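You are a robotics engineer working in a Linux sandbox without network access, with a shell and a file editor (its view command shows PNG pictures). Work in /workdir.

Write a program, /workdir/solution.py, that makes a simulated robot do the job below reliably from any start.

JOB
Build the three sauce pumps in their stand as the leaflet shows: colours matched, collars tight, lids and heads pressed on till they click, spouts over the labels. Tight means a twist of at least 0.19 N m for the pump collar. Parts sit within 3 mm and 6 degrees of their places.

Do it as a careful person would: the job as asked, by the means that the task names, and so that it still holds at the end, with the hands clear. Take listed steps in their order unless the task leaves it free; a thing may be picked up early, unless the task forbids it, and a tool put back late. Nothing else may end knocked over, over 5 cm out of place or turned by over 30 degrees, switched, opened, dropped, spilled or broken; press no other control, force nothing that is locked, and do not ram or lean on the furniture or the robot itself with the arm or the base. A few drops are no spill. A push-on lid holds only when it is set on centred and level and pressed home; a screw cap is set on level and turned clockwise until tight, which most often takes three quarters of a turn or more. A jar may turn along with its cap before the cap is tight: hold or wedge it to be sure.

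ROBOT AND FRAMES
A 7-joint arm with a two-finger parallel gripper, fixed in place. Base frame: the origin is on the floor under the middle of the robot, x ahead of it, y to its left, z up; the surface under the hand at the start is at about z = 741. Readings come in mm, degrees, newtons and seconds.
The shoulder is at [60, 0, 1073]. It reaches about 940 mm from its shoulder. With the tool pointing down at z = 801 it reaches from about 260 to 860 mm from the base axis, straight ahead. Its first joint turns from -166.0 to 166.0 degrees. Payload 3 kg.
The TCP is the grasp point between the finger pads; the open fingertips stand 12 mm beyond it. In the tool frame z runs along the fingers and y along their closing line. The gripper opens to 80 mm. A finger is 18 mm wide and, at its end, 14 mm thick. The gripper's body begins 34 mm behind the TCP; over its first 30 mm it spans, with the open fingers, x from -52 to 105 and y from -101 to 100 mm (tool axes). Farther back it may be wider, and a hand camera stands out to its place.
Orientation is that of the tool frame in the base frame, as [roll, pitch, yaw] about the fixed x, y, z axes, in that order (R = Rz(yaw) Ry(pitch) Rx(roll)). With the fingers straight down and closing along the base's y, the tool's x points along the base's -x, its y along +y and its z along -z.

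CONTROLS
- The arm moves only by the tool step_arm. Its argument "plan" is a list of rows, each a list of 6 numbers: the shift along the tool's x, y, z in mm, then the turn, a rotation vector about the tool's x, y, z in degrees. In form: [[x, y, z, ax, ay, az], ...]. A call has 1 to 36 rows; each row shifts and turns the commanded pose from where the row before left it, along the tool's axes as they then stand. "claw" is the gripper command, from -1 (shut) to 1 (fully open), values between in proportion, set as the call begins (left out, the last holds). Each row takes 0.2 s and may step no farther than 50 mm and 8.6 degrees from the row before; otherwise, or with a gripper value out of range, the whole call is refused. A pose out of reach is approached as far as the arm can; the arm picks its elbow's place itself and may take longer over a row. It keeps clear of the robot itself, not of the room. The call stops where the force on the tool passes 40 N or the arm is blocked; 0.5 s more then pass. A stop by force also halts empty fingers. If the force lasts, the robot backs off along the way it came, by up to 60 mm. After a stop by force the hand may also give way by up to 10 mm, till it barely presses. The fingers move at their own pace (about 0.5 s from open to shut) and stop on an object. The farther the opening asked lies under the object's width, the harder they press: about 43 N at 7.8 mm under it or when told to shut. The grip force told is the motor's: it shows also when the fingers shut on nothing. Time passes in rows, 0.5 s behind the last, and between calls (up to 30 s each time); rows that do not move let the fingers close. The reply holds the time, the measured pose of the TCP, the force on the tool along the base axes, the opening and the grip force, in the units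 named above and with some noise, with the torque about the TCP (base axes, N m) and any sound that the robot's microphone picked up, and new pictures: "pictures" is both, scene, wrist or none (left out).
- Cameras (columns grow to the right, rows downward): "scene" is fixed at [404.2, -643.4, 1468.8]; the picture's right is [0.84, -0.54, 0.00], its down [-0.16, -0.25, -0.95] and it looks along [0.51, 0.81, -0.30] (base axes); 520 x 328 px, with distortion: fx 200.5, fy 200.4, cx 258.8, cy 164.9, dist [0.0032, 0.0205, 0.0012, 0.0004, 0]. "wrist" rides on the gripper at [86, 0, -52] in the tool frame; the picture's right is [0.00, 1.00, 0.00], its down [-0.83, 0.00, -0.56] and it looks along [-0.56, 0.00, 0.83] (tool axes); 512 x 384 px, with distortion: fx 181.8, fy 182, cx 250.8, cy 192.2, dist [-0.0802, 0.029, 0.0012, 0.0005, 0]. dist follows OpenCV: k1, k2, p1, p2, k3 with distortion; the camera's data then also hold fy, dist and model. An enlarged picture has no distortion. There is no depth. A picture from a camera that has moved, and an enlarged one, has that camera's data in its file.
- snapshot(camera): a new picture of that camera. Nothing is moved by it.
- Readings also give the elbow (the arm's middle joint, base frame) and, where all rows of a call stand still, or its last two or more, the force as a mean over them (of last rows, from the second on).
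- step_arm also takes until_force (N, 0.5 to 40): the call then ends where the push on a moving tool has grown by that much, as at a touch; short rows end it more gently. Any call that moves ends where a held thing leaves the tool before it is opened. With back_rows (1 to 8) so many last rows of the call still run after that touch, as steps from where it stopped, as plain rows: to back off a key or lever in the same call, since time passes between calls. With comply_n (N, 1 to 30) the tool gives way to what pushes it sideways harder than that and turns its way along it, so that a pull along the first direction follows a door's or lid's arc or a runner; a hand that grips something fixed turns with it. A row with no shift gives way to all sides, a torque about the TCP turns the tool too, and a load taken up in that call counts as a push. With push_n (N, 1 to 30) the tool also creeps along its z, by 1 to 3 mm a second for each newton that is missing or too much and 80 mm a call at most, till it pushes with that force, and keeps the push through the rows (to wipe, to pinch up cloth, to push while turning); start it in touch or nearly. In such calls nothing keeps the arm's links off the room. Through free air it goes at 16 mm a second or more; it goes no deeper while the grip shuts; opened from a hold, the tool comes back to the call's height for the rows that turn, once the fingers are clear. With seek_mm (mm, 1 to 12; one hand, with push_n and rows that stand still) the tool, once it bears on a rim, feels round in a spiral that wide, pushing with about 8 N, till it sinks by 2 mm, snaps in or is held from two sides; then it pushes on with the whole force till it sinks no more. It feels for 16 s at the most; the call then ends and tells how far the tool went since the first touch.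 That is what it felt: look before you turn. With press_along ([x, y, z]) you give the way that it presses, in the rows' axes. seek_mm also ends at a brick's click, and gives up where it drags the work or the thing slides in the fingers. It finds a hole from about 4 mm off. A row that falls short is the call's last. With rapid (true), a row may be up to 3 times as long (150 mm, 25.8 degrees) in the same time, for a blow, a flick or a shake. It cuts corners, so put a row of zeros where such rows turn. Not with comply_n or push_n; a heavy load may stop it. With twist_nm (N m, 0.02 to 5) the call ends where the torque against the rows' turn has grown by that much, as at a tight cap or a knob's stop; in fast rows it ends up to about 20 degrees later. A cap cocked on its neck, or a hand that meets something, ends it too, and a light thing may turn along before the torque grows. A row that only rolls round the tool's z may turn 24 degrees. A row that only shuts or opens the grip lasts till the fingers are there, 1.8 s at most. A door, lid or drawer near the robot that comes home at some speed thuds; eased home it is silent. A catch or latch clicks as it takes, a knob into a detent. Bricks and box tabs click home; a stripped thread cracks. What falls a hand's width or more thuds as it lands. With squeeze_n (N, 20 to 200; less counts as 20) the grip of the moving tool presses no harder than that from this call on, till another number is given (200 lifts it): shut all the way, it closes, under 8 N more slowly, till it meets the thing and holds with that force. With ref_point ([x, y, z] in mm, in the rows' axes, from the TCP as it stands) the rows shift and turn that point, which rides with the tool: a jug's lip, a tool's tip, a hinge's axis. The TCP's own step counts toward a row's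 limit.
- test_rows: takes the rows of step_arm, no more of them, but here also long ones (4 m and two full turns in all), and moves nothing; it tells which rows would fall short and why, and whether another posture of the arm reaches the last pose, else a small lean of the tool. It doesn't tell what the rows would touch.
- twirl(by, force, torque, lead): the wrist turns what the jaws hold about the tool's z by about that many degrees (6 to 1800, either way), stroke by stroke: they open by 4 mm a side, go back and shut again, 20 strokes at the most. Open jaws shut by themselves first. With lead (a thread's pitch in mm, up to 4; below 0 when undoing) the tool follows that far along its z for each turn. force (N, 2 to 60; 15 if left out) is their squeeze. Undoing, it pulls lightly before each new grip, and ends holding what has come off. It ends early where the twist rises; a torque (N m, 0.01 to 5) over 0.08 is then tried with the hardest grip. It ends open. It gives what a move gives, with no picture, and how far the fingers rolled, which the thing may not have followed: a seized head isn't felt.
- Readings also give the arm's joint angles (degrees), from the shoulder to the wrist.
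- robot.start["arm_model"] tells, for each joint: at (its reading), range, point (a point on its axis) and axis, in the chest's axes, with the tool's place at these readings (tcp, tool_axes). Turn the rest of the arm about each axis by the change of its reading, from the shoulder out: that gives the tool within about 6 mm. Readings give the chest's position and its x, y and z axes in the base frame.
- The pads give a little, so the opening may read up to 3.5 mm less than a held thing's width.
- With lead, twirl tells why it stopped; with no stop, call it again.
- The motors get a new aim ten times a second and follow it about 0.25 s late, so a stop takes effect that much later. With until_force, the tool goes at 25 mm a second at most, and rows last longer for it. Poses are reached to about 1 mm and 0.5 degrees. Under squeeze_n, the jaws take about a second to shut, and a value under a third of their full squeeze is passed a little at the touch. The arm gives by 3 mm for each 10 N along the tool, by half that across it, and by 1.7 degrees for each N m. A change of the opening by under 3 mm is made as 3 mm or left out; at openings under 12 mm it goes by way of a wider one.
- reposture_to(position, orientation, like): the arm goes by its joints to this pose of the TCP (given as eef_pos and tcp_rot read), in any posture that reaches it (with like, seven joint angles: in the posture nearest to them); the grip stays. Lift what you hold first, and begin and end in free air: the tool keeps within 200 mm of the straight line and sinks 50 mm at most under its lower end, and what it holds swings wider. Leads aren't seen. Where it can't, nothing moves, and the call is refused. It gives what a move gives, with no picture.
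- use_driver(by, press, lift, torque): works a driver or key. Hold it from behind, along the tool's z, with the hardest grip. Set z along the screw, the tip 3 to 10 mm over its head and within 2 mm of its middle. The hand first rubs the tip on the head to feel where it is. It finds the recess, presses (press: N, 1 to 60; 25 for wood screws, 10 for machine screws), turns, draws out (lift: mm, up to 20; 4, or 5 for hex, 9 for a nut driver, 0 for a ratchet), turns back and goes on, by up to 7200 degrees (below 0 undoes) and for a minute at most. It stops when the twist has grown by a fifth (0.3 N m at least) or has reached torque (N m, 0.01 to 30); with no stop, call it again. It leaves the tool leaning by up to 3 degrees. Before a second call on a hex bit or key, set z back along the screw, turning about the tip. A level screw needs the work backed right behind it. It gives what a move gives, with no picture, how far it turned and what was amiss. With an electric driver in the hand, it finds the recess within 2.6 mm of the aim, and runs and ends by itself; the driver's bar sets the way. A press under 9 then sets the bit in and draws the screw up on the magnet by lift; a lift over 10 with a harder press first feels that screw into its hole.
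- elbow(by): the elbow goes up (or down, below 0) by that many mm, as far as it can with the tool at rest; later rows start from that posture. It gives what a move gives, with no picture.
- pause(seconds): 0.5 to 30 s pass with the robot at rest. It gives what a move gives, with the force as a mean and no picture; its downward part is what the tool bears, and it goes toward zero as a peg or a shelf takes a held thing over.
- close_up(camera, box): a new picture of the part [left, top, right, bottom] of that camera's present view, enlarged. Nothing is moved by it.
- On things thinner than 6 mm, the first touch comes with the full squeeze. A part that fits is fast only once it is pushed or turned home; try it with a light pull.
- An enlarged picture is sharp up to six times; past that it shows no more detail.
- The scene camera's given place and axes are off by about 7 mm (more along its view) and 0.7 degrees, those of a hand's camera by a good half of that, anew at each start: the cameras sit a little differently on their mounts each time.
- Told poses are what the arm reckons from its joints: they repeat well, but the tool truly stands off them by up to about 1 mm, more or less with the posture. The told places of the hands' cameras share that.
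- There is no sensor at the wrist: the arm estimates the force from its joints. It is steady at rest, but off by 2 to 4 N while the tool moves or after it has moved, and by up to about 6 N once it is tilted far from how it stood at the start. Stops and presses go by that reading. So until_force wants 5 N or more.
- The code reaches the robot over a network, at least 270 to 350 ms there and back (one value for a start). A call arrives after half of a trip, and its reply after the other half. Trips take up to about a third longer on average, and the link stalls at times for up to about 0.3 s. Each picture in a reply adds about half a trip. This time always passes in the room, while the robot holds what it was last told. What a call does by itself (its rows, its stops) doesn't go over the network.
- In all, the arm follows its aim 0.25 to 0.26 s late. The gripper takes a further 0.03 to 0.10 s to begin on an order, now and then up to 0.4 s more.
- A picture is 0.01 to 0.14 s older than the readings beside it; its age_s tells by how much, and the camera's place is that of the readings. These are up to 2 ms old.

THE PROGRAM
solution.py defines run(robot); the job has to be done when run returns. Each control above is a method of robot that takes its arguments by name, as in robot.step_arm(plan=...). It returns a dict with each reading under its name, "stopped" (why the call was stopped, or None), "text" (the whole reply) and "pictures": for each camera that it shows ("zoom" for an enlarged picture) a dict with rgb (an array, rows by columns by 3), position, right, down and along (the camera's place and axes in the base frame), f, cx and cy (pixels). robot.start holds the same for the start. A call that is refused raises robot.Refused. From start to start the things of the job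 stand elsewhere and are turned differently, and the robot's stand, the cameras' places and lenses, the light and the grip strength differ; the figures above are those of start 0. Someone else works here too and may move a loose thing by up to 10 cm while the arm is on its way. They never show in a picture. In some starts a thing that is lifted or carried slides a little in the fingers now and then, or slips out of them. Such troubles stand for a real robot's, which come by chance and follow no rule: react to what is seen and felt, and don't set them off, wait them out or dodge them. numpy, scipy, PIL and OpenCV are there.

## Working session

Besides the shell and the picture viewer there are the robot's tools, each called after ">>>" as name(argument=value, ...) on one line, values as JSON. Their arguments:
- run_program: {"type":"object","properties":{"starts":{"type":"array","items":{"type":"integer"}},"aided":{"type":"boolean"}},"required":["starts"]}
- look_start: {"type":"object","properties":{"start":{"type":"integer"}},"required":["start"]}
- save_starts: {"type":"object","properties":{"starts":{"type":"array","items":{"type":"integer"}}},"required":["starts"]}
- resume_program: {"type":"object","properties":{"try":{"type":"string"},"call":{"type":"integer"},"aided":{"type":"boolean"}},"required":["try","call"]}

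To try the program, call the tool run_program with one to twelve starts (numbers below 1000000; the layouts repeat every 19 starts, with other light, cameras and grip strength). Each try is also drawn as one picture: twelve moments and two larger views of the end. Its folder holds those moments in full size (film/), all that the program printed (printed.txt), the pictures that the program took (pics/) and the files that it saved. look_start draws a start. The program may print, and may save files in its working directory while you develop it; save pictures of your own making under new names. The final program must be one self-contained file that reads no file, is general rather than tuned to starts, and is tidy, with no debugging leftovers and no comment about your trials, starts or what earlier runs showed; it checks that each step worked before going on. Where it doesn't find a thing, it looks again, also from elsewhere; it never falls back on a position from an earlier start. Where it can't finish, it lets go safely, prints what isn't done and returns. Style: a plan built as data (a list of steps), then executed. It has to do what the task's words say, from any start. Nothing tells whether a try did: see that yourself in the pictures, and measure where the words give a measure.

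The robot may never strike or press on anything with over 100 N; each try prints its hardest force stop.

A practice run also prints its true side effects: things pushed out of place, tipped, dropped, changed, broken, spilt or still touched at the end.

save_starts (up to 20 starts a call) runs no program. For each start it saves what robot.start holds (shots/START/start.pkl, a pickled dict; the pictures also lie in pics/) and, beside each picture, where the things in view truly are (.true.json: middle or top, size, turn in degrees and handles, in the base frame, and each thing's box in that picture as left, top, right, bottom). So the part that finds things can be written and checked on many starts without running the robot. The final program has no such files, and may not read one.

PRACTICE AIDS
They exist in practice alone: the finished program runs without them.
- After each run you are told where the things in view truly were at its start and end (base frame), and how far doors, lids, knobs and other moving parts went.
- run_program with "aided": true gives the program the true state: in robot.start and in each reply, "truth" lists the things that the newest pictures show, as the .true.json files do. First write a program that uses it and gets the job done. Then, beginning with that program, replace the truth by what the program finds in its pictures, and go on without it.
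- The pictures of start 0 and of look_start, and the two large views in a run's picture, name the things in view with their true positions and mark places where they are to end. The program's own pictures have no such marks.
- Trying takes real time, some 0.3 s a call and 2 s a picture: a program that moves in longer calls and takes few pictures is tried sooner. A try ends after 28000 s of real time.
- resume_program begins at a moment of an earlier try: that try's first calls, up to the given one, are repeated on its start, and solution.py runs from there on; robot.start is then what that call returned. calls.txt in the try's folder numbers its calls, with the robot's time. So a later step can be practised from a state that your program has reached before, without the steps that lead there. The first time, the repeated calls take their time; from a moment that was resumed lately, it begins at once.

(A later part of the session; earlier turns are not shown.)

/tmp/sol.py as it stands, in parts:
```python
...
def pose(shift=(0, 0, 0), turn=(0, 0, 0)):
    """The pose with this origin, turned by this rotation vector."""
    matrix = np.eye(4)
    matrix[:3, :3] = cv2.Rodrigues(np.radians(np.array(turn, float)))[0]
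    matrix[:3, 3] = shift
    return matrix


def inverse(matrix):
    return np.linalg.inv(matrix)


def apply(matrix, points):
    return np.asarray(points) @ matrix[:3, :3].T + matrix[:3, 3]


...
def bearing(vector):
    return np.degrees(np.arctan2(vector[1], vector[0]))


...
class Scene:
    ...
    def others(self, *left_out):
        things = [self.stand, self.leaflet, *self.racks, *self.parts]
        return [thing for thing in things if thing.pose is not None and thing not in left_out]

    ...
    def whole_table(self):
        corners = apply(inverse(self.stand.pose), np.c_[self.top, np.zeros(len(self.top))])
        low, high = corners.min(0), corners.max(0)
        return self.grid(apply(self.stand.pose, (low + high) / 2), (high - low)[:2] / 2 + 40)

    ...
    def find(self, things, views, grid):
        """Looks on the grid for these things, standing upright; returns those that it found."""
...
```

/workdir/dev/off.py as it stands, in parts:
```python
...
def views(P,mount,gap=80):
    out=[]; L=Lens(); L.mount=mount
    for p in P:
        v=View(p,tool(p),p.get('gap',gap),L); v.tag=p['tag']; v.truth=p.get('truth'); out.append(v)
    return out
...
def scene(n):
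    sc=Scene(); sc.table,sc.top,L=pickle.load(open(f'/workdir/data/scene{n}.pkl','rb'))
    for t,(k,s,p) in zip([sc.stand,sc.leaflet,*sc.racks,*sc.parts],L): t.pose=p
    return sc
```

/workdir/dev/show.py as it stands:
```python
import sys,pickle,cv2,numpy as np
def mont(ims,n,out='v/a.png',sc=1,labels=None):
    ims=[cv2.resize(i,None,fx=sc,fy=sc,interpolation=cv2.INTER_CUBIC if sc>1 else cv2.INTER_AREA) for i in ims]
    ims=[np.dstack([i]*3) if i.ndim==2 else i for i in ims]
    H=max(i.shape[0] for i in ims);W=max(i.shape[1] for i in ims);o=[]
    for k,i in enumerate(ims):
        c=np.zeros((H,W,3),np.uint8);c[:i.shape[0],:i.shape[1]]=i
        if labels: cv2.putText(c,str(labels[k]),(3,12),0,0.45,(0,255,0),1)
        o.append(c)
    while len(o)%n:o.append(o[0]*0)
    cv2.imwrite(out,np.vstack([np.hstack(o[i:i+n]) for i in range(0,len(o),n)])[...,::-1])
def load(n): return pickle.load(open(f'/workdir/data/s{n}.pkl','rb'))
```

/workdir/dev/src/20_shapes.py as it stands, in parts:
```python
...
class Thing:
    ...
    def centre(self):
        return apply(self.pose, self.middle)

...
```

```bash
cd /workdir; cat dev/src/50_arm.py dev/src/60_plan.py; cat dev/off.py dev/t7.py dev/t12.py dev/par.sh
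```

```text
# ---------------------------------------------------------------- the arm

DOWN = np.diag([-1.0, 1.0, -1.0, 1.0])
WRIST_RANGE = (-105, 195)
STRETCH_RANGE = (205, 711)


class Setback(Exception):
    """Something did not go as meant; the step may be tried again."""


def aimed(point, yaw, pitch=0.0, roll=0.0):
    """The tool at a point, fingers down and camera looking toward yaw; pitch leans the fingers that way."""
    return pose(point, yaw * UP) @ pose(turn=(0, -pitch, 0)) @ pose(turn=(roll, 0, 0)) @ DOWN


def leaning(start, end):
    """The smallest turn, as a rotation vector, that takes one direction to another."""
    axis = np.cross(start, end)
    return unit(axis) * np.degrees(np.arctan2(length(axis), np.dot(start, end)))


class Arm:
    """The robot's controls in terms of poses; aim is the commanded pose and tool the measured one."""

    def __init__(self, robot):
        self.robot, self.lens, self.heard = robot, Lens(), ""
        self.note(robot.start)
        self.aim = self.tool
        chest = np.array(robot.start["chest axes"], float)
        self.shoulder = np.array(robot.start["chest position"]) + robot.start["arm_model"]["point"][1] @ chest
        self.wide = self.look()

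    def note(self, reply):
        self.tool = pose(reply["eef_pos"])
        self.tool[:3, :3] = Rotation.from_euler("xyz", reply["tcp_rot"], degrees=True).as_matrix()
        self.gap, self.joints = reply["finger_gap"], reply["joint angles"]
        self.force, self.torque = np.array(reply["ft_force"]), np.array(reply["ft_torque"])
        self.heard += " ".join(line for line in reply["text"].splitlines() if line.startswith("heard"))
        return reply

    def look(self):
        reply = self.note(self.robot.snapshot(camera="wrist"))
        return View(reply["pictures"]["wrist"], self.tool, self.gap, self.lens)

    def close_up(self, points, margin=10):
        """An enlarged view of these points."""
        pixels = self.wide.pixels(apply(self.wide.tool @ inverse(self.tool), points))
        size = self.wide.size
        low, high = np.clip([pixels.min(0) - margin, pixels.max(0) + margin], 0, size)
        half = size / 2 * np.clip(((high - low) / size).max(), 1 / 6, 1)
        middle = np.clip((low + high) / 2, half, size - half)
        reply = self.robot.close_up(camera="wrist", box=[*map(float, middle - half), *map(float, middle + half)])
        return View(reply["pictures"]["zoom"], self.tool, self.gap, self.lens)

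    def polar(self, tool):
        """A pose as the arm meets it: distance, bearing, height, the wrist's turn and the lean."""
        offset = tool[:3, 3] - self.shoulder
        local = pose(turn=-bearing(offset) * UP) @ tool
        lean = leaning(-UP, local[:3, 2])
        wrist = wrap(bearing(-(pose(turn=-lean) @ local)[:, 0]) - 45) + 45
        return np.array([length(offset[:2]), bearing(offset), tool[2, 3], wrist, *lean[:2]])

    def from_polar(self, distance, angle, height, wrist=0.0, lean_x=0.0, lean_y=0.0):
        point = self.shoulder * [1, 1, 0] + distance * heading(angle) + height * UP
        return pose(point, angle * UP) @ pose(turn=(lean_x, lean_y, 0)) @ aimed((0, 0, 0), wrist)

    def stretch(self, tool):
        """The distance from the shoulder to the wrist at this pose."""
        shoulder = apply(inverse(tool), self.shoulder)
        return np.hypot(shoulder[2] + 207, length(shoulder[:2]) - 88)

    def reaches(self, tool):
        return (STRETCH_RANGE[0] <= self.stretch(tool) <= STRETCH_RANGE[1]
                and WRIST_RANGE[0] <= self.polar(tool)[3] <= WRIST_RANGE[1])

    def send(self, rows, **options):
        for start in range(0, len(rows), 36):
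            reply = self.note(self.robot.step_arm(plan=np.array(rows[start:start + 36], float).tolist(), **options))
            if reply["stopped"]:
                break
        return reply["stopped"]

    def follow(self, poses, stride=48.0, swing=8.4, **options):
        """Runs straight from pose to pose; returns why it stopped early, or None."""
        rows, here = [], self.aim
        for goal in poses:
            shift, turn = (goal - here)[:3, 3], turn_of(inverse(here) @ goal)
            count = int(max(length(shift) / stride, length(turn) / swing)) + 1
            rows += [[*(shift / count) @ (here @ pose(turn=turn * index / count))[:3, :3], *(turn / count)]
                     for index in range(count)]
            here = goal
        stopped = self.send(np.round(rows, 5), **options)
        self.aim = self.tool if stopped else here
        return stopped

    def settle(self, trust):
        """In free air the tool stands at its aim, so the readings correct the reckoning of it."""
        error = inverse(self.aim) @ self.tool
        if length(error[:3, 3]) > 3 or length(turn_of(error)) > 1.5:
            trust = 1.0
        self.aim = self.aim @ pose(trust * error[:3, 3], trust * turn_of(error))
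        return length(error[:3, 3]) + length(turn_of(error))

    def move(self, *poses, **options):
        """Moves through free air."""
        stopped = self.follow(poses, **options)
        if stopped:
            raise Setback(stopped)
        if self.settle(0.3) > 8:
            raise Setback("the arm fell short of its aim")

    def feel(self, goal, force=7.0, stride=5.0):
        """Moves slowly toward a pose and tells whether it met something on the way."""
        start = self.aim
        stopped = self.follow([goal], stride=stride, until_force=force)
        if stopped:
            way = (goal - start)[:3, 3]
            self.aim = pose(way * ((self.tool - goal)[:3, 3] @ way) / (way @ way)) @ goal
        return bool(stopped)

    def set_gap(self, gap):
        self.send([[0] * 6], claw=float(gap) / 40 - 1)

    def straighten(self):
        """Brings the elbow back on top once it has wandered to a side."""
        if abs(self.joints[2]) > 25:
            self.note(self.robot.elbow(by=200))


# ---------------------------------------------------------------- finding room

# For each kind of part: its width at the grip and the grip's height above its foot; then, above the
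# table, the height of its foot when it is in and of the mouth that it enters; how far above that
# mouth it is held for a look; how far above its seat it may first stop; and what it goes onto.
Spec = namedtuple("Spec", "width grip seat mouth hover slack onto")
SPECS = {
    "jar": Spec(2, 82, 6, 47, 25, 4, "stand"),
    "lid": Spec(32, 23.5, 95, 101, 28, 3.7, "jar"),
    "barrel": Spec(32, 111, 16, 120, 18, 12, "lid"),
    "plunger": Spec(12, 75, 72.5, 129, 18, 6, "barrel"),
    "collar": Spec(42, 21, 108, 165.5, 36, 10, "plunger"),
    "head": Spec(30, 15, 155, 165.5, 26, 9, "plunger"),
}
Grasp = namedtuple("Grasp", "cost offset opening")


def lowest(tool, gap, points=np.zeros((0, 3))):
    """The height of the lowest point of the hand and of these points in it."""
    corners = [lattice(*zip(block.low, block.high)) for block in hand_blocks(gap)]
    return apply(tool, np.vstack(corners + [points]))[:, 2].min()


def clearance(tool, gap, obstacles):
    """The hand's distance from the nearest of these points."""
    local = apply(inverse(tool), obstacles)
    local = local[(np.abs(local - [25, 0, -130]) < [130, 150, 190]).all(1)]
    return min(block.distance(local).min(initial=40) for block in hand_blocks(gap))


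class Planner:
    """Chooses grasps and ways that keep the hand clear of everything else."""

    def __init__(self, arm, scene):
        self.arm, self.scene = arm, scene

    def ceiling(self, held=None):
        """A height above everything that stands on the table."""
        tops = [apply(part.pose, part.points)[:, 2].max() for part in self.scene.others(held, self.scene.leaflet)]
        return max(self.scene.table + 120, *tops) + 14

    def holds(self, part):
        """Ways to hold a part, as (cost, tool pose), the cheapest first."""
        spec, foot = SPECS[part.kind], part.pose[:3, 3]
        away = bearing(foot - self.arm.shoulder)
        holds = []
        for wrist, lean in itertools.product(range(-100, 191, 10), (0, 6, -6, 12, -12, 18, -18, 24, -24, 30, -30, 36, -36)):
            cost = abs(lean) + 5 * bool(lean) + abs(wrist) / 40
            if part.kind == "jar":
                for side in (-90, 90):
                    point = foot + 37 * heading(away + wrist + side) + spec.grip * UP
                    holds.append((cost, aimed(point, away + wrist, roll=lean)))
                continue
            spout = abs(wrap(bearing(-part.pose[:, 1]) - away - wrist))
            if part.kind != "head" or spout < 40 or 140 < spout < 162:
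                dip = 9.5 * np.sin(np.radians(abs(lean))) + 12 * np.cos(np.radians(lean)) - 12
                holds.append((cost, aimed(apply(part.pose, (spec.grip + dip) * UP), away + wrist, pitch=lean)))
        return sorted(holds, key=lambda hold: hold[0])

    def grasp(self, part, seat):
        """The best grasp of a part that is to go to this seat, or None."""
        obstacles = self.scene.cloud(self.scene.others(part), part.centre(), 330)
        best = None
        for cost, tool in self.holds(part):
            if best and cost >= best.cost:
                break
            offset = inverse(part.pose) @ tool
            if not self.arm.reaches(tool) or (part.kind == "head" and not self.arm.reaches(seat @ offset)):
                continue
            opening = SPECS[part.kind].width + (26 if part.kind == "jar" else 16)
            way = [tool, raised(tool, 50), tool @ pose(-50 * UP), self.vantage(tool)]
            room = min(lowest(tool, opening) - self.scene.table + 25 * (lowest(tool, opening) > self.scene.table + 1.5),
                       *(clearance(spot, opening, obstacles) for spot in way))
            cost += 0.1 * max(0, 20 - room) ** 2 + 0.3 * max(0, 225 - self.arm.stretch(tool))
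            if room > 4 and (not best or cost < best.cost):
                best = Grasp(cost, offset, opening)
                self.room = room  #DBG
        return best

    def vantage(self, tool):
        """The pose from which the hand comes in to this one, above everything."""
        rise = max(40.0, self.ceiling() - lowest(tool, 60))
        return tool @ pose(rise / min(tool[2, 2], -0.6) * UP)

    def delivery(self, part, grip, seat):
        """The seat, turned so that the hand has most room there with the part held like this."""
        obstacles = self.scene.cloud([thing for thing in self.scene.others(part, self.scene.stand)
                                      if length((thing.pose - seat)[:2, 3]) > 15], seat[:3, 3], 400)
        spec, options = SPECS[part.kind], []
        for angle in [0] if part.kind == "head" else range(0, 360, 15):
            tool = seat @ pose(turn=angle * UP) @ inverse(grip)
            high = raised(tool, spec.mouth + spec.hover - spec.seat)
            if self.arm.reaches(tool) and self.arm.reaches(high):
                room = min(clearance(spot, spec.width + 16, obstacles) for spot in (tool, high))
                wrist = self.arm.polar(tool)[3]
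                cost = 0.1 * max(0, 20 - room) ** 2 + (abs(wrist) + abs(wrist - self.arm.polar(self.arm.aim)[3])) / 40
                options += [(cost + abs(wrist) / 100, angle)] * bool(room > 2)
        if not options:
            raise Setback(f"the {part} is held so that it can't be brought to its seat")
        return pose(turn=min(options)[1] * UP)

    def route(self, goal, held=None):
        """Poses that lead to the goal: straight up, round the base above everything, and straight down."""
        arm, ceiling = self.arm, self.ceiling(held)
        load = apply(inverse(arm.tool) @ held.pose, held.points[::3]) if held else np.zeros((0, 3))
        start, end = arm.polar(arm.aim), arm.polar(goal)
        board = self.scene.leaflet
        obstacles = np.zeros((0, 3)) if board.pose is None else apply(board.pose, board.points[::5])
        count = int(max(length((goal - arm.aim)[:3, 3]) / 42, abs((end - start)[[1, 3]].sum()) / 7.5,
                        length(turn_of(inverse(arm.aim) @ goal)) / 7.5)) + 1
        routes = []
        for inward in (0, 60, 120, 200):
            poses, room = [], 40.0
            for share in np.linspace(0, 1, count + 1 + inward // 30):
                place = start + share * (end - start)
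                place[0] -= min(inward * np.sin(np.pi * share) ** 0.5, max(0, place[0] - 400))
                tool = arm.from_polar(*place)
                tool = raised(tool, max(0, ceiling - lowest(tool, arm.gap, load)))
                poses.append(tool)
                room = min(room, clearance(tool, arm.gap, obstacles))
                if held and board.pose is not None:
                    frame = inverse(board.pose @ board.solids[0].at) @ tool
                    room = min(room, board.solids[0].distance(apply(frame, load)).min())
            routes.append((room - inward / 100, poses + [goal]))
            if room > 20:
                break
        return max(routes, key=lambda entry: entry[0])[1]


import sys,glob,pickle,json
sys.path.insert(0,'/workdir/dev')
from show import mont,load
src=''.join(open(f).read() for f in sorted(glob.glob('/workdir/dev/src/*.py')))
open('/tmp/sol.py','w').write(src); sys.path.insert(0,'/tmp')
from sol import *
import sol
np.set_printoptions(precision=2,suppress=True,linewidth=170)
def tool(p):
    T=np.eye(4);T[:3,:3]=p['R'];T[:3,3]=p['p'];return T
def views(P,mount,gap=80):
    out=[]; L=Lens(); L.mount=mount
    for p in P:
        v=View(p,tool(p),p.get('gap',gap),L); v.tag=p['tag']; v.truth=p.get('truth'); out.append(v)
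    return out
def truths(P):
    out=[]
    for p in P:
        for t in p.get('truth') or []:
            if not any(o['name']==t['name'] and np.linalg.norm(np.subtract(o['centre'],t['centre']))<8 for o in out): out.append(t)
    return out
def thing_of(t):
    w=t['name'].split(); kind=w[-1]; sauce=w[0] if w[0] in SAUCES else None
    T=pose((*t['centre'][:2],t['foot_top_z'][0]),(0,0,t['yaw']))
    if kind=='head': T=T@pose((0,23,0))
    return Thing(kind,sauce,T)
def draw(v,things,others=(),sc=1,col=(0,255,0)):
    im=cv2.resize(v.rgb,None,fx=sc,fy=sc,interpolation=cv2.INTER_CUBIC)
    for t in things:
        pts,px,n=v.outline(t,[o for o in [*things,*others] if o is not t],4)
        for u in px: cv2.circle(im,tuple(np.round(((u+.5)*sc-.5)*16).astype(int).tolist()),12,col,-1,cv2.LINE_AA,4)
    return im
def scene(n):
    sc=Scene(); sc.table,sc.top,L=pickle.load(open(f'/workdir/data/scene{n}.pkl','rb'))
    for t,(k,s,p) in zip([sc.stand,sc.leaflet,*sc.racks,*sc.parts],L): t.pose=p
    return sc
from off import *
import time
cal=pickle.load(open('data/cal.pkl','rb'))
for n in map(int,sys.argv[1:]):
    P=load(n); T=truths(P); P=[p for p in P if p['tag'] in('start','wide','calwide')]; V=views(P,np.eye(4)); TH=[thing_of(t) for t in T]
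    sc=Scene(); t0=time.time(); out=f'{n}'
    V[0].lens.mount,sc.stand.pose=cal[n]; sc.table=sc.stand.pose[2,3]
    sc.find_table_top(V); sc.find_leaflet(V)
    sc.find(sc.racks+sc.parts,V,sc.whole_table()); last=None
    for th in sc.racks+sc.parts:
        if th.kind!=last: out+=f' {th.kind[0]}'; last=th.kind
        out+=' %d'%(100*th.quality)
        if th.pose is None: out+='MISS'; continue
        p=th.pose
        nx=[q for q,pp in th.rated if sc.vacant(Thing(th.kind,th.sauce),pp[:3,3])]
        if nx and nx[0]>.35 and (th.sauce or th is [t for t in sc.racks+sc.parts if t.kind==th.kind][-1]): out+='(%.2f)'%nx[0]
    for t in TH[1:]:
        d=min([length((t.centre()-p.centre()))+(abs(turn_of(inverse(p.pose)@t.pose)[2])/2 if t.kind=='head' else 0) for p in sc.parts if str(p)==str(t) and p.pose is not None]+[999])
        if d>3.5: out+=f' !{t}:{d:.0f}'
    print(out,'%.0fs'%(time.time()-t0),flush=True)
    pickle.dump((sc.table,sc.top,[(t.kind,t.sauce,t.pose) for t in [sc.stand,sc.leaflet,*sc.racks,*sc.parts]]),open(f'data/scene{n}.pkl','wb'))
from off import *
import time
class FA(Arm):
    def __init__(s): s.shoulder=np.array([60.,0,1073]); s.gap=50; s.aim=s.tool=s.from_polar(500,40,950)
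for n in map(int,sys.argv[1:]):
    sc=scene(n); arm=FA(); pl=Planner(arm,sc); out=f'{n}'; t0=time.time()
    for kind,sp in SPECS.items():
        ps=[p for p in sc.parts if p.kind==kind]; out+=f' |{kind[0]}'
        for k in range(3):
            seat=lambda p:sc.stand.pose@pose((110*((SAUCES.index(p.sauce) if p.sauce else k)-1),0,sp.seat)); G=[]
            for p in ps: g=pl.grasp(p,seat(p)); G.append((g.cost if g else 999,pl.room,g,p))
            c,room,g,p=min(G,key=lambda e:e[0]); ps.remove(p)
            if g:
                q=arm.polar(p.pose@g.offset); pl.delivery(p,inverse(g.offset),seat(p))
                out+=f' {room:.0f}'+(f'/w{q[3]:.0f}L{length(q[4:]):.0f}' if length(q[4:])>1 else '')
            else: out+=' NONE'
            p.pose=seat(p)
    print(out,'%.0fs'%(time.time()-t0),flush=True)
export OMP_NUM_THREADS=1 OPENBLAS_NUM_THREADS=1
(python3 $1 0 1 2 3 4 5 6 7 8 > /tmp/o1 2>&1 & python3 $1 9 10 11 12 13 14 15 16 17 18 > /tmp/o2 2>&1; wait; cat /tmp/o1 /tmp/o2)
```

```bash
cd /workdir; cat dev/lay.py | head -50; cat dev/lib0.py | head -120; cat dev/e8.py; ls runs | tail -30; python3 -c "
import pickle
s=pickle.load(open('shots/0/start.pkl','rb'))
for k,v in s.items():
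    if k!='pictures': print(k,v)
"
```

```text
import json,pickle,os,numpy as np
def get(s):
    T=json.load(open(f'/workdir/shots/{s}/pics/000_scene.true.json'))['things']
    st=[t for t in T if 'stand' in t['name']][0]; y=np.radians(st['yaw']); M=np.array([[np.cos(y),np.sin(y)],[-np.sin(y),np.cos(y)]])
    return T,st,M
def sig(s):
    T,st,M=get(s); return {t['name']:M@(np.array(t['centre'][:2])-st['centre'][:2]) for t in T if t['name'].endswith('jar')}
S={s:sig(s) for s in range(19)}
rows=[]
for s in sorted(map(int,os.listdir('shots'))):
    g=sig(s); e={k:max(np.linalg.norm(g[n]-v[n]) for n in g) for k,v in S.items()}; k=min(e,key=e.get)
    T,st,M=get(s); r={}
    for t in T: n=t['name'].split()[-1]; r.setdefault(n,[]).append(int(np.hypot(t['centre'][0]-60,t['centre'][1])))
    rows.append((k,s,f"{s} mod{s%19} e={e[k]:.0f} stand {st['centre']} {st['yaw']} "+' '.join(f'{n[:3]} {min(v)}-{max(v)}' for n,v in r.items())))
for k,s,t in sorted(rows): print(k,t)
import json, pickle, time
import numpy as np, cv2
from scipy.spatial.transform import Rotation as Rot
def Rz(a): return Rot.from_euler('z',a,degrees=True).as_matrix()
def Ry(a): return Rot.from_euler('y',a,degrees=True).as_matrix()
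def Rx(a): return Rot.from_euler('x',a,degrees=True).as_matrix()
DOWN=np.diag([-1.,1,-1])
def toolR(psi,pitch=0,roll=0):
    # psi: azimuth that the camera looks to; pitch>0: fingers lean toward psi
    return Rz(psi)@Ry(-pitch)@Rx(roll)@DOWN
class A:
    def __init__(s,robot):
        s.r=robot; s.log=[]; s.take(robot.start); s.pics=[]
        s.cam0=None
    def take(s,r):
        if 'eef_pos' in r:
            s.last=r; s.p=np.array(r['eef_pos'],float); s.R=Rot.from_euler('xyz',r['tcp_rot'],degrees=True).as_matrix()
        if 'truth' in r and r['truth']: s.truth=r['truth']
        return r
    def rows(s,p,R,step=45,turn=8,p0=None,R0=None):
        p0=s.p if p0 is None else p0; R0=s.R if R0 is None else R0
        d=np.array(p,float)-p0; rv=Rot.from_matrix(R0.T@R).as_rotvec(degrees=True)
        n=max(1,int(np.ceil(max(np.linalg.norm(d)/step,np.linalg.norm(rv)/turn))))
        out=[];Rc=R0
        for i in range(n):
            out.append([*map(float,Rc.T@d/n),*map(float,rv/n)]); Rc=Rc@Rot.from_rotvec(rv/n,degrees=True).as_matrix()
        return out
    def go(s,p,R=None,step=45,turn=8,v=False,still=0,**k):
        R=s.R if R is None else R
        rows=s.rows(p,R,step,turn)+[[0]*6]*still
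        for i in range(0,len(rows),36):
            r=s.take(s.r.step_arm(plan=rows[i:i+36],**k))
            if r['stopped']: break
        e=s.p-np.array(p)
        print('go',np.round(p,1),'err',np.round(e,1),np.round(Rot.from_matrix(R.T@s.R).as_rotvec(degrees=True),1),s.brief(r),k)
        if v: print(r['text'])
        return r
    def brief(s,r):
        ex={k:v for k,v in r.items() if k not in('stopped','text','clock','eef_pos','tcp_rot','ft_force','ft_torque','finger_gap','gripper_force','joint angles','elbow','chest position','chest axes',"pictures","truth","joints allow a turn about the tool's z of")}
        return f"t={r['clock']} p={r['eef_pos']} F={r['ft_force']} T={r['ft_torque']} gap={r['finger_gap']} gf={r['gripper_force']} stop={r['stopped']} {ex}"
    def step(s,plan,**k):
        r=s.take(s.r.step_arm(plan=plan,**k)); print('step',k,s.brief(r)); return r
    def grip(s,mm,n=1,**k):
        return s.step([[0]*6]*n,claw=mm/40-1,**k)
    def snap(s,cam='wrist',tag=None):
        r=s.take(s.r.snapshot(camera=cam)); c=r['pictures'][cam]
        if cam=='wrist': s.cam0=(c,s.p.copy(),s.R.copy())
        else: s.scene=c
        s.pics.append(dict(c,tag=tag,p=s.p.copy(),R=s.R.copy(),q=s.last['joint angles'],truth=r.get('truth'),cam=cam)); return c
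    def zoom(s,P,size,cam='wrist',tag=None):
        if cam=='wrist':
            if s.cam0 is None: s.snap()
            c,p0,R0=s.cam0; M=s.R@R0.T
            pos=s.p+M@(c['position']-p0); ax=np.array([c['right'],c['down'],c['along']])@M.T
        else:
            if not hasattr(s,'scene'): s.snap('scene')
            c=s.scene; pos=c['position']; ax=np.array([c['right'],c['down'],c['along']])
        X=ax@(np.array(P,float)-pos); x=X[:2]/X[2]; r2=x@x; k=c['dist']; x=x*(1+k[0]*r2+k[1]*r2*r2)
        u=x[0]*c['f']+c['cx']; v=x[1]*c['fy']+c['cy']; H,W=c['rgb'].shape[:2]
        h=min(H/2,max(H/12,size/2*c['f']/X[2])); w=h*W/H
        u=np.clip(u,w,W-w); v=np.clip(v,h,H-h)
        box=[float(u-w),float(v-h),float(u+w),float(v+h)]
        r=s.take(s.r.close_up(camera=cam,box=box)); z=r['pictures']['zoom']
        s.pics.append(dict(z,tag=tag,p=s.p.copy(),R=s.R.copy(),q=s.last['joint angles'],truth=r.get('truth'),cam=cam,box=box)); return z
    def save(s): pickle.dump(s.pics,open('pics.pkl','wb'))
    def T(s,name,i=0): return [t for t in s.truth if t['name']==name][i]
    def fine(s,p,R=None,n=3,tol=.3,**k):
        R=s.R if R is None else R
        for i in range(n):
            r=s.go(p,R,**k)
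            if np.linalg.norm(s.p-p)<tol or r['stopped']: break
        return r
class B(A):
    def __init__(s,robot):
        A.__init__(s,robot); s.cp=s.p.copy(); s.cR=s.R.copy()
    def brief(s,r):
        std=('clock','eef_pos','tcp_rot','ft_','finger_gap','gripper_force','joint','elbow','chest','mean force')
        ex=[l for l in r['text'].split('\n') if not l.startswith(std)]
        return f"t={r['clock']} p={r['eef_pos']} rot={r['tcp_rot']} F={r['ft_force']} T={r['ft_torque']} gap={r['finger_gap']} gf={r['gripper_force']} {ex}"
    def sync(s): s.cp=s.p.copy(); s.cR=s.R.copy()
    def go(s,p,R=None,step=45,turn=8,still=0,**k):
        R=s.cR if R is None else R; p=np.array(p,float)
        rows=s.rows(p,R,step,turn,s.cp,s.cR)+[[0]*6]*still
        r=s.take(s.r.step_arm(plan=rows,**k))
        if r['stopped']:
            d=p-s.cp; t=(s.p-s.cp)@d/max(1e-9,d@d); s.cp=s.cp+t*d
            if np.abs(R-s.cR).max()>1e-3: s.cR=s.R.copy()
        else: s.cp=p; s.cR=R
        print('go',np.round(p,1),k,'err',np.round(s.p-p,1),s.brief(r))
        return r
    def near(s,name,xy):
        return min([t for t in s.truth if t['name']==name],key=lambda t:np.hypot(t['centre'][0]-xy[0],t['centre'][1]-xy[1]))
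    def tell(s,name):
        t=s.near(name,s.p); print('   TRUE',name,t['centre'],t['yaw'],t['tilt'],t['foot_top_z'])
def run(robot):
    import io,contextlib
    a=B(robot)
    def go(*x,**k):
        with contextlib.redirect_stdout(io.StringIO()): return a.go(*x,**k)
    def pol(r,t,z): return np.array([60+r*np.cos(np.radians(t)),r*np.sin(np.radians(t)),z])
    M=Rz(50).T; out=open('o.txt','w')
    def P(*x): print(*x,file=out)
    for r,psi in ((600,50),(700,235)):
        p=pol(r,50,930); go(p+[0,0,30],toolR(50+(psi-50)/2)); go(p+[0,0,30],toolR(psi))
        for name,off in (('up',[0,0,20]),('tan+',[0,4,15]),('tan-',[0,-4,15])):
            es=[]; c=np.zeros(3)
            for i in range(4):
                go(p+c+M.T@off); go(p+c); e=a.p-p; es.append((M@e).round(1).tolist())
                if i>=1: c-=e
            go(p+c-[0,0,10],until_force=8); es.append((M@(a.p-p)).round(1).tolist())
            P(r,name,es,np.round(Rot.from_matrix(a.cR.T@a.R).as_rotvec(degrees=True),1))
        es=[];c=np.zeros(3); go(p+M.T@[0,4,30])
        for i in range(6):
            q=p+[0,0,20-4*i]; go(q+c); e=a.p-q; es.append((M@e).round(1).tolist()); c[:2]-=e[:2]
        P(r,'stairs',es)
        P(a.last['joint angles']); rr=a.take(robot.elbow(by=100)); P('elbow',rr['joint angles'],(a.p-a.cp).round(1),rr['text'].split('\n')[-1]); go(p); P((a.p-p).round(1))
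    go(pol(600,30,950),toolR(130))
    for r,z,psi in ((400,950,10),(289,950,10),(289,890,10),(270,890,100),(270,950,100),(650,950,10)):
        rr=go(pol(r,10,z),toolR(psi)); P(r,z,(a.p-a.cp).round(1),rr['joint angles'],rr['stopped'],rr['clock'])
    rr=a.take(robot.elbow(by=200)); P('elbow',rr['joint angles'],(a.p-a.cp).round(1),rr['clock']); out.close()
002_start1
003_start6
004_start6
005_start6
006_start6
007_start6
008_start6
009_start6
010_start6
011_start18
015_start0
015_start1
015_start2
015_start3
016_start10
016_start11
016_start4
016_start5
016_start6
016_start7
016_start8
016_start9
017_start12
017_start13
017_start14
017_start15
017_start16
017_start17
017_start18
018_start15
stopped None
text clock: 0.0
eef_pos: [387.2, 404.1, 1023.9]
tcp_rot: [180.0, 0.0, 180.0]
ft_force: [0.0, 0.0, 0.0]
ft_torque: [0.0, 0.0, 0.0]
finger_gap: 80.0
gripper_force: 0.1
joint angles: [50.5, -1.6, 0.4, 127.8, 0.0, 53.8, 51.0]
elbow: [105.8, 57.2, 1391.0]
chest position: [-0.2, -0.0, 1072.9]
chest axes: [[1.0, -0.0001, 0.0], [0.0001, 1.0, 0.0], [0.0, 0.0, 1.0]]
clock 0.0
eef_pos [387.2, 404.1, 1023.9]
tcp_rot [180.0, 0.0, 180.0]
ft_force [0.0, 0.0, 0.0]
ft_torque [0.0, 0.0, 0.0]
finger_gap 80.0
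gripper_force 0.1
joint angles [50.5, -1.6, 0.4, 127.8, 0.0, 53.8, 51.0]
elbow [105.8, 57.2, 1391.0]
chest position [-0.2, -0.0, 1072.9]
chest axes [[1.0, -0.0001, 0.0], [0.0001, 1.0, 0.0], [0.0, 0.0, 1.0]]
arm_model {'at': [50.54, -1.6, 0.45, 127.82, 0.01, 53.79, 50.95], 'range': [[-164.0, 164.0], [-99.0, 99.0], [-164.0, 164.0], [6.0, 174.0], [-164.0, 164.0], [-33.0, 179.0], [-209.0, 119.0]], 'point': [[60.0, 0.0, 0.0], [60.0, 0.0, 0.0], [54.4, -6.8, 315.9], [106.3, 57.2, 318.2], [332.0, 335.8, 157.9], [332.0, 335.8, 157.9], [387.4, 404.2, 50.8]], 'axis': [[0.0, 0.0, 1.0], [-0.772, 0.6356, 0.0], [-0.0178, -0.0216, 0.9996], [-0.777, 0.6295, -0.0002], [0.508, 0.6268, -0.5909], [-0.7769, 0.6296, 0.0], [-0.0001, -0.0002, -1.0]], 'slides': [False, False, False, False, False, False, False], 'tcp': [387.4, 404.1, -49.2], 'tool_axes': [[-1.0, -0.0004, 0.0001], [-0.0004, 1.0, -0.0002], [-0.0001, -0.0002, -1.0]]}
```

```bash
cd /workdir; cat > dev/t13.py <<'E'
from off import *
ims=[]
for n in map(int,sys.argv[1:]):
    sc=scene(n); im=np.full((500,640,3),235,np.uint8)
    az=bearing(sc.stand.centre()-[60,0,0]); R=pose(turn=(0,0,90-az))@pose((-60,0,0))
    px=lambda p:np.int32(np.c_[320+apply(R,p)[:,0]*.5,490-apply(R,p)[:,1]*.5])
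    for r in (300,790): cv2.circle(im,(320,490),int(r*.5),(200,200,255),1)
    cv2.polylines(im,[px(np.c_[sc.top,np.zeros(len(sc.top))])],True,(150,150,150))
    col=dict(tomato=(220,0,0),mustard=(200,170,0),barbecue=(110,60,20))
    for t in sc.others():
        c=col.get(t.sauce,dict(collar=(0,0,0),plunger=(0,0,255),rack=(210,170,110)).get(t.kind,(120,120,120)))
        for u in px(apply(t.pose,t.points)): cv2.circle(im,tuple(u.tolist()),0,c,-1)
    cv2.putText(im,str(n),(5,25),0,.8,(0,0,0),2); ims.append(im)
while len(ims)%3: ims.append(ims[0]*0)
cv2.imwrite('v/a.png',np.vstack([np.hstack(ims[i:i+3]) for i in range(0,len(ims),3)])[...,::-1])
E
python3 dev/t13.py 1 8 11 12 14 15 18 13 5
```

```text
(no output)
```

View /workdir/v/a.png

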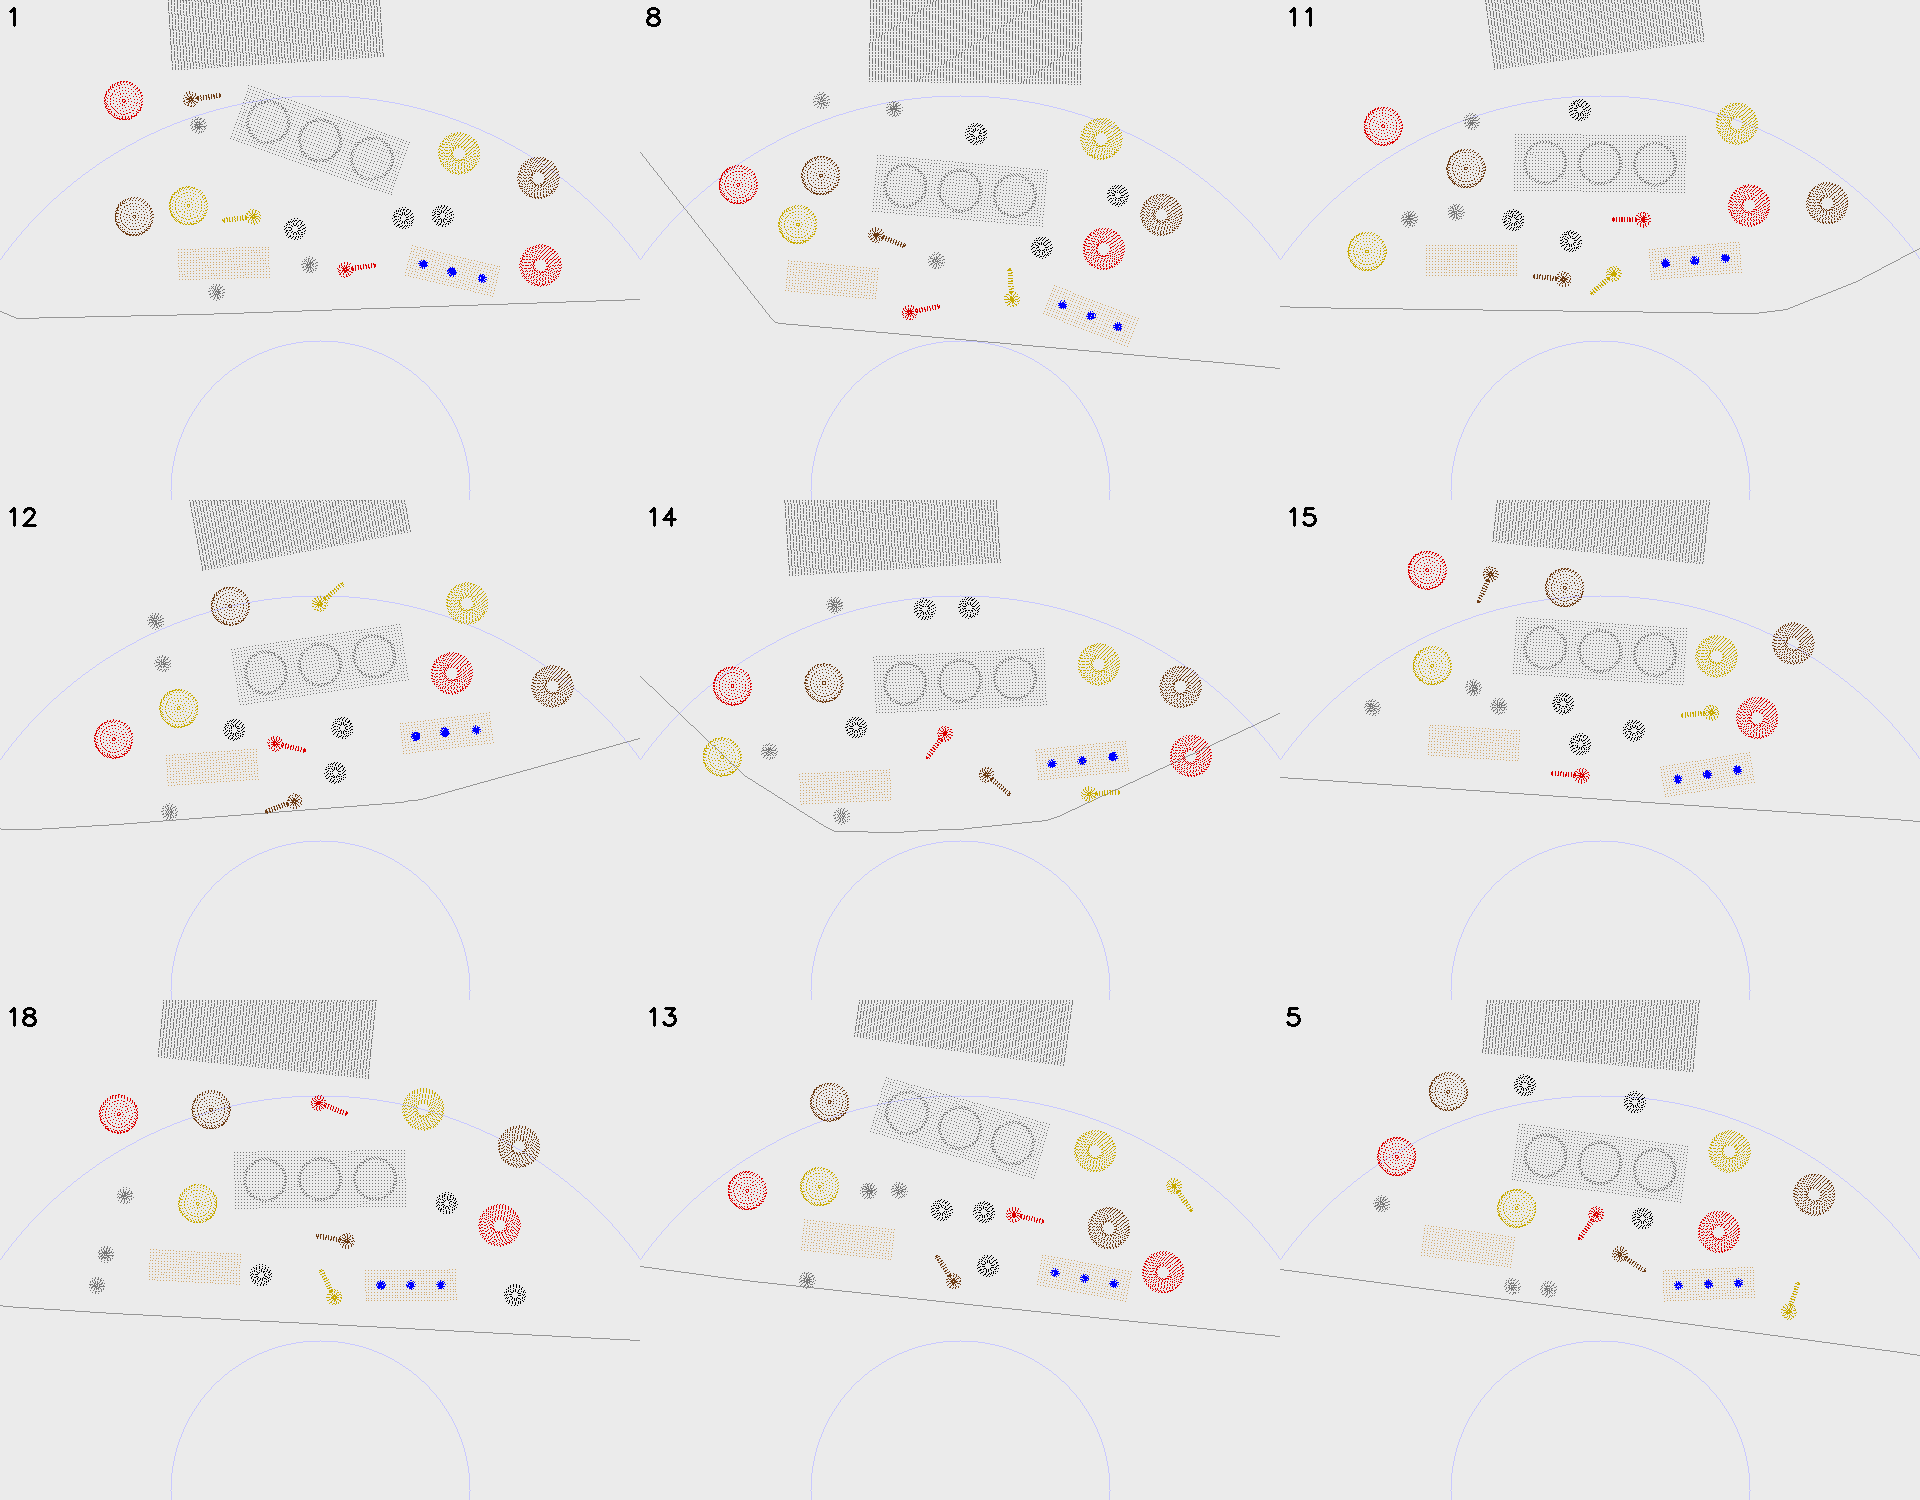

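```bash
cd /workdir; grep -l calwide dev/e*.py; cat $(grep -l calwide dev/e*.py | tail -1); cat dev/t1.py; cat > dev/t14.py <<'E'
from off import *
cal=pickle.load(open('data/cal.pkl','rb')); ims=[]
for n,name in ((13,'barbecue head'),(5,'collar')):
    P=load(n); P=[p for p in P if p['tag'] in('start','wide','calwide')]; V=views(P,cal[n][0]); sc=scene(n)
    ths=[p for p in sc.parts if str(p)==name]
    for t in ths: t.pose=None
    sc.find(ths,V,sc.whole_table())
    for q,p in ths[0].rated[:6]: print(n,round(q,2),apply(inverse(sc.stand.pose),p[:3,3]),round(bearing(p[:,0])))
E
python3 dev/t14.py; python3 - <<'E'
import pickle,json,os,numpy as np
for s in sorted(map(int,os.listdir('/workdir/shots'))):
    st=pickle.load(open(f'/workdir/shots/{s}/start.pkl','rb')); T=json.load(open(f'/workdir/shots/{s}/pics/000_scene.true.json'))['things']
    c=[t for t in T if 'stand' in t['name']][0]['centre']; p=st['eef_pos']
    f=lambda p:(round(np.hypot(p[0]-60,p[1])),round(np.degrees(np.arctan2(p[1],p[0]-60))))
    print(s,f(p),round(p[2]),f(c),end=' | ')
E
```

```text
dev/e7.py
def run(robot):
    a=B(robot); a.snap(tag='start'); T0=a.truth
    st=np.array(a.T('sauce stand')['centre']); yaw=np.radians(a.T('sauce stand')['yaw']); Z=a.T('sauce stand')['foot_top_z'][0]
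    az=np.degrees(np.arctan2(st[1],st[0]-60))
    def pol(r,t,z): return np.array([60+r*np.cos(np.radians(t)),r*np.sin(np.radians(t)),z])
    poses=[(390,az-32),(390,az),(390,az+32),(640,az+28),(640,az),(640,az-28)]
    ctr=np.array([pol(r+60,t,Z) for r,t in poses]); done=[]
    for i,(r,t) in enumerate(poses):
        a.go(pol(r,t,1000),toolR(t)); a.snap(tag='wide')
        for x0 in (0,224):
            for y0 in (0,120):
                rr=a.take(robot.close_up(camera='wrist',box=[x0,y0,x0+288,y0+216]))
                a.pics.append(dict(rr['pictures']['zoom'],tag='tile',p=a.p.copy(),R=a.R.copy(),truth=rr.get('truth')))
        for th in T0:
            c=np.array(th['centre'])
            if 'stand' not in th['name'] and np.linalg.norm(ctr-c,axis=1).argmin()==i:
                a.zoom(c,max(th['size'])*1.35+15,tag=th['name'])
    u=np.array([np.cos(yaw),np.sin(yaw),0]); top=np.array([*st[:2],Z+47])
    for dpsi,lean,ld,back,h in ((-70,0,0,0,230),(0,20,90,30,220),(0,20,-90,30,220),(0,20,180,0,220),(90,0,0,30,200),(180,0,0,40,230)):
        R=Rz(az+ld)@Ry(-lean)@Rz(-az-ld)@toolR(az+dpsi)
        p=top-R[:,2]*(h-47)-back*np.array([np.cos(np.radians(az)),np.sin(np.radians(az)),0])
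        r=np.hypot(p[0]-60,p[1]); m=690 if ld==180 else 780
        if r>m: p[:2]=[60,0]+(p[:2]-[60,0])*m/r
        a.go(p,R); a.snap(tag='calwide')
        for k in (-1,0,1): a.zoom(top+110*k*u,110,tag=f'ring{k}')
    a.save()
from off import *
cal={}
for n in range(19):
    P=load(n); T=truths(P); TH=[thing_of(t) for t in T]; V=views(P,np.eye(4)); L=V[0].lens
    W=[v for v in V if v.tag in('wide','calwide')]; R=[v for v in V if str(v.tag).startswith('ring')]; Ti=[v for v in V if v.tag=='tile']; out=f'{n:2d}'
    for Z in (Ti+R[3:9]+R[15:],Ti+R):
        L.mount=np.eye(4); st=thing_of(T[0]); T0=st.pose.copy()
        f0=fit(st,W,(5,5,5,0,0,2),reach=10,mount_freedom=(4,4,8,.5,.5,.5))
        for i in range(2): f=fit(st,Z,(2,2,2,0,0,1),reach=2,mount_freedom=(2,2,3,.5,.5,.5))
        e=[]
        for v in V:
            k=str(v.tag).split()[-1]
            if k in('jar','lid','barrel','collar'):
                th=min([thing_of(tt) for tt in T if tt['name']==v.tag],key=lambda t:length(v.pixels(t.centre())-[256,192])); P0=th.pose.copy(); th.pose[2,3]+=(st.pose-T0)[2,3]
                g=fit(th,[v],(3,3,0,0,0,0),reach=5); e.append((th.pose-P0)[:2,3])
        out+=f' | {f.support:.2f} {L.mount[:3,3].round(1)} {turn_of(L.mount)} {(st.pose-T0)[:3,3].round(1)} e{np.median(length(e)):.1f}/{length(e).max():.1f}'
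    print(out)
    cal[n]=(L.mount,st.pose)
pickle.dump(cal,open('data/cal.pkl','wb'))
13 0.82 [-72.04 298.48   0.  ] 175
13 0.82 [-745.35 -118.8     0.  ] 53
13 0.39 [596.46 420.33   0.  ] 119
13 0.37 [-745.72   44.39    0.  ] -44
13 0.27 [-716.3  -110.46    0.  ] -39
13 0.14 [-756.59  131.39    0.  ] -40
5 0.97 [-169.49  134.09    0.  ] 0
5 0.96 [ 99.1  -98.59   0.  ] 0
5 0.96 [ 52.78 129.68   0.  ] 0
5 0.54 [714.3   59.01   0.  ] 0
5 0.39 [-177.42  147.11    0.  ] 0
5 0.36 [ 41.23 120.13   0.  ] 0
0 (520, 51) 1024 (681, 49) | 1 (436, 37) 1055 (699, 47) | 2 (506, 84) 1034 (687, 50) | 3 (368, -29) 1068 (615, 13) | 4 (433, 30) 1067 (558, 60) | 5 (492, 93) 1083 (653, 46) | 6 (519, 49) 1019 (603, 57) | 7 (476, 75) 1045 (583, 40) | 8 (421, 17) 1063 (599, 56) | 9 (509, 89) 1019 (656, 42) | 10 (436, 37) 1008 (596, 29) | 11 (361, 18) 1090 (654, 49) | 12 (418, 76) 1044 (651, 45) | 13 (465, 92) 1002 (725, 51) | 14 (361, 78) 1025 (618, 46) | 15 (426, 10) 1066 (679, 46) | 16 (526, 92) 1002 (652, 50) | 17 (497, 28) 1012 (610, 76) | 18 (429, 20) 1010 (621, 10) | 19 (486, 53) 1098 (681, 49) | 25 (380, 24) 1021 (603, 57) | 29 (356, 69) 1022 (596, 29) | 34 (354, 21) 1064 (679, 46) | 44 (426, 96) 1088 (602, 58) | 48 (489, 82) 1014 (596, 29) | 53 (385, 17) 1093 (679, 46) | 67 (437, 38) 1072 (596, 29) | 72 (435, 34) 1013 (679, 46) | 86 (378, 22) 1033 (596, 29) | 91 (438, 32) 999 (679, 46) | 100 (433, 30) 997 (653, 46) | 105 (420, 33) 1095 (596, 29) | 110 (407, 92) 1074 (679, 46) | 124 (367, 27) 1047 (596, 29) | 143 (439, 39) 1089 (596, 29) | 200 (525, 79) 1028 (596, 29) | 307 (403, 24) 1002 (615, 13) | 512 (411, 35) 1053 (621, 10) | 777 (466, 94) 1052 (610, 76) | 999 (378, 62) 1006 (654, 49) | 1000 (384, 28) 1052 (651, 45) | 1001 (436, 38) 1061 (725, 51) | 1003 (425, 2) 1031 (679, 46) | 1010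 (422, 105) 1012 (738, 59) | 1013 (490, 86) 1028 (603, 57) | 1015 (459, 33) 1052 (599, 56) | 1029 (328, -5) 1063 (615, 13) | 2010 (363, 76) 1052 (679, 46) | 2015 (536, 76) 997 (699, 47) | 3010 (522, 53) 1040 (598, 46) | 5015 (435, -36) 1067 (621, 10) | 10010 (489, 98) 1059 (652, 50) | 20001 (492, 63) 1038 (725, 51) | 123456 (452, 47) 1051 (725, 51) | 654321 (478, 23) 1078 (621, 10) | 900001 (436, 36) 1019 (656, 42) | 900002 (438, 48) 1081 (596, 29) | 900003 (483, 20) 1020 (654, 49) | 900004 (483, 11) 997 (651, 45) | 900005 (495, 57) 1016 (725, 51) | 900006 (434, 32) 1052 (618, 46) | 900007 (351, 14) 1089 (679, 46) | 900008 (385, 68) 1007 (652, 50) | 900009 (526, 59) 1070 (610, 76) | 900010 (448, -7) 989 (621, 10) | 
```

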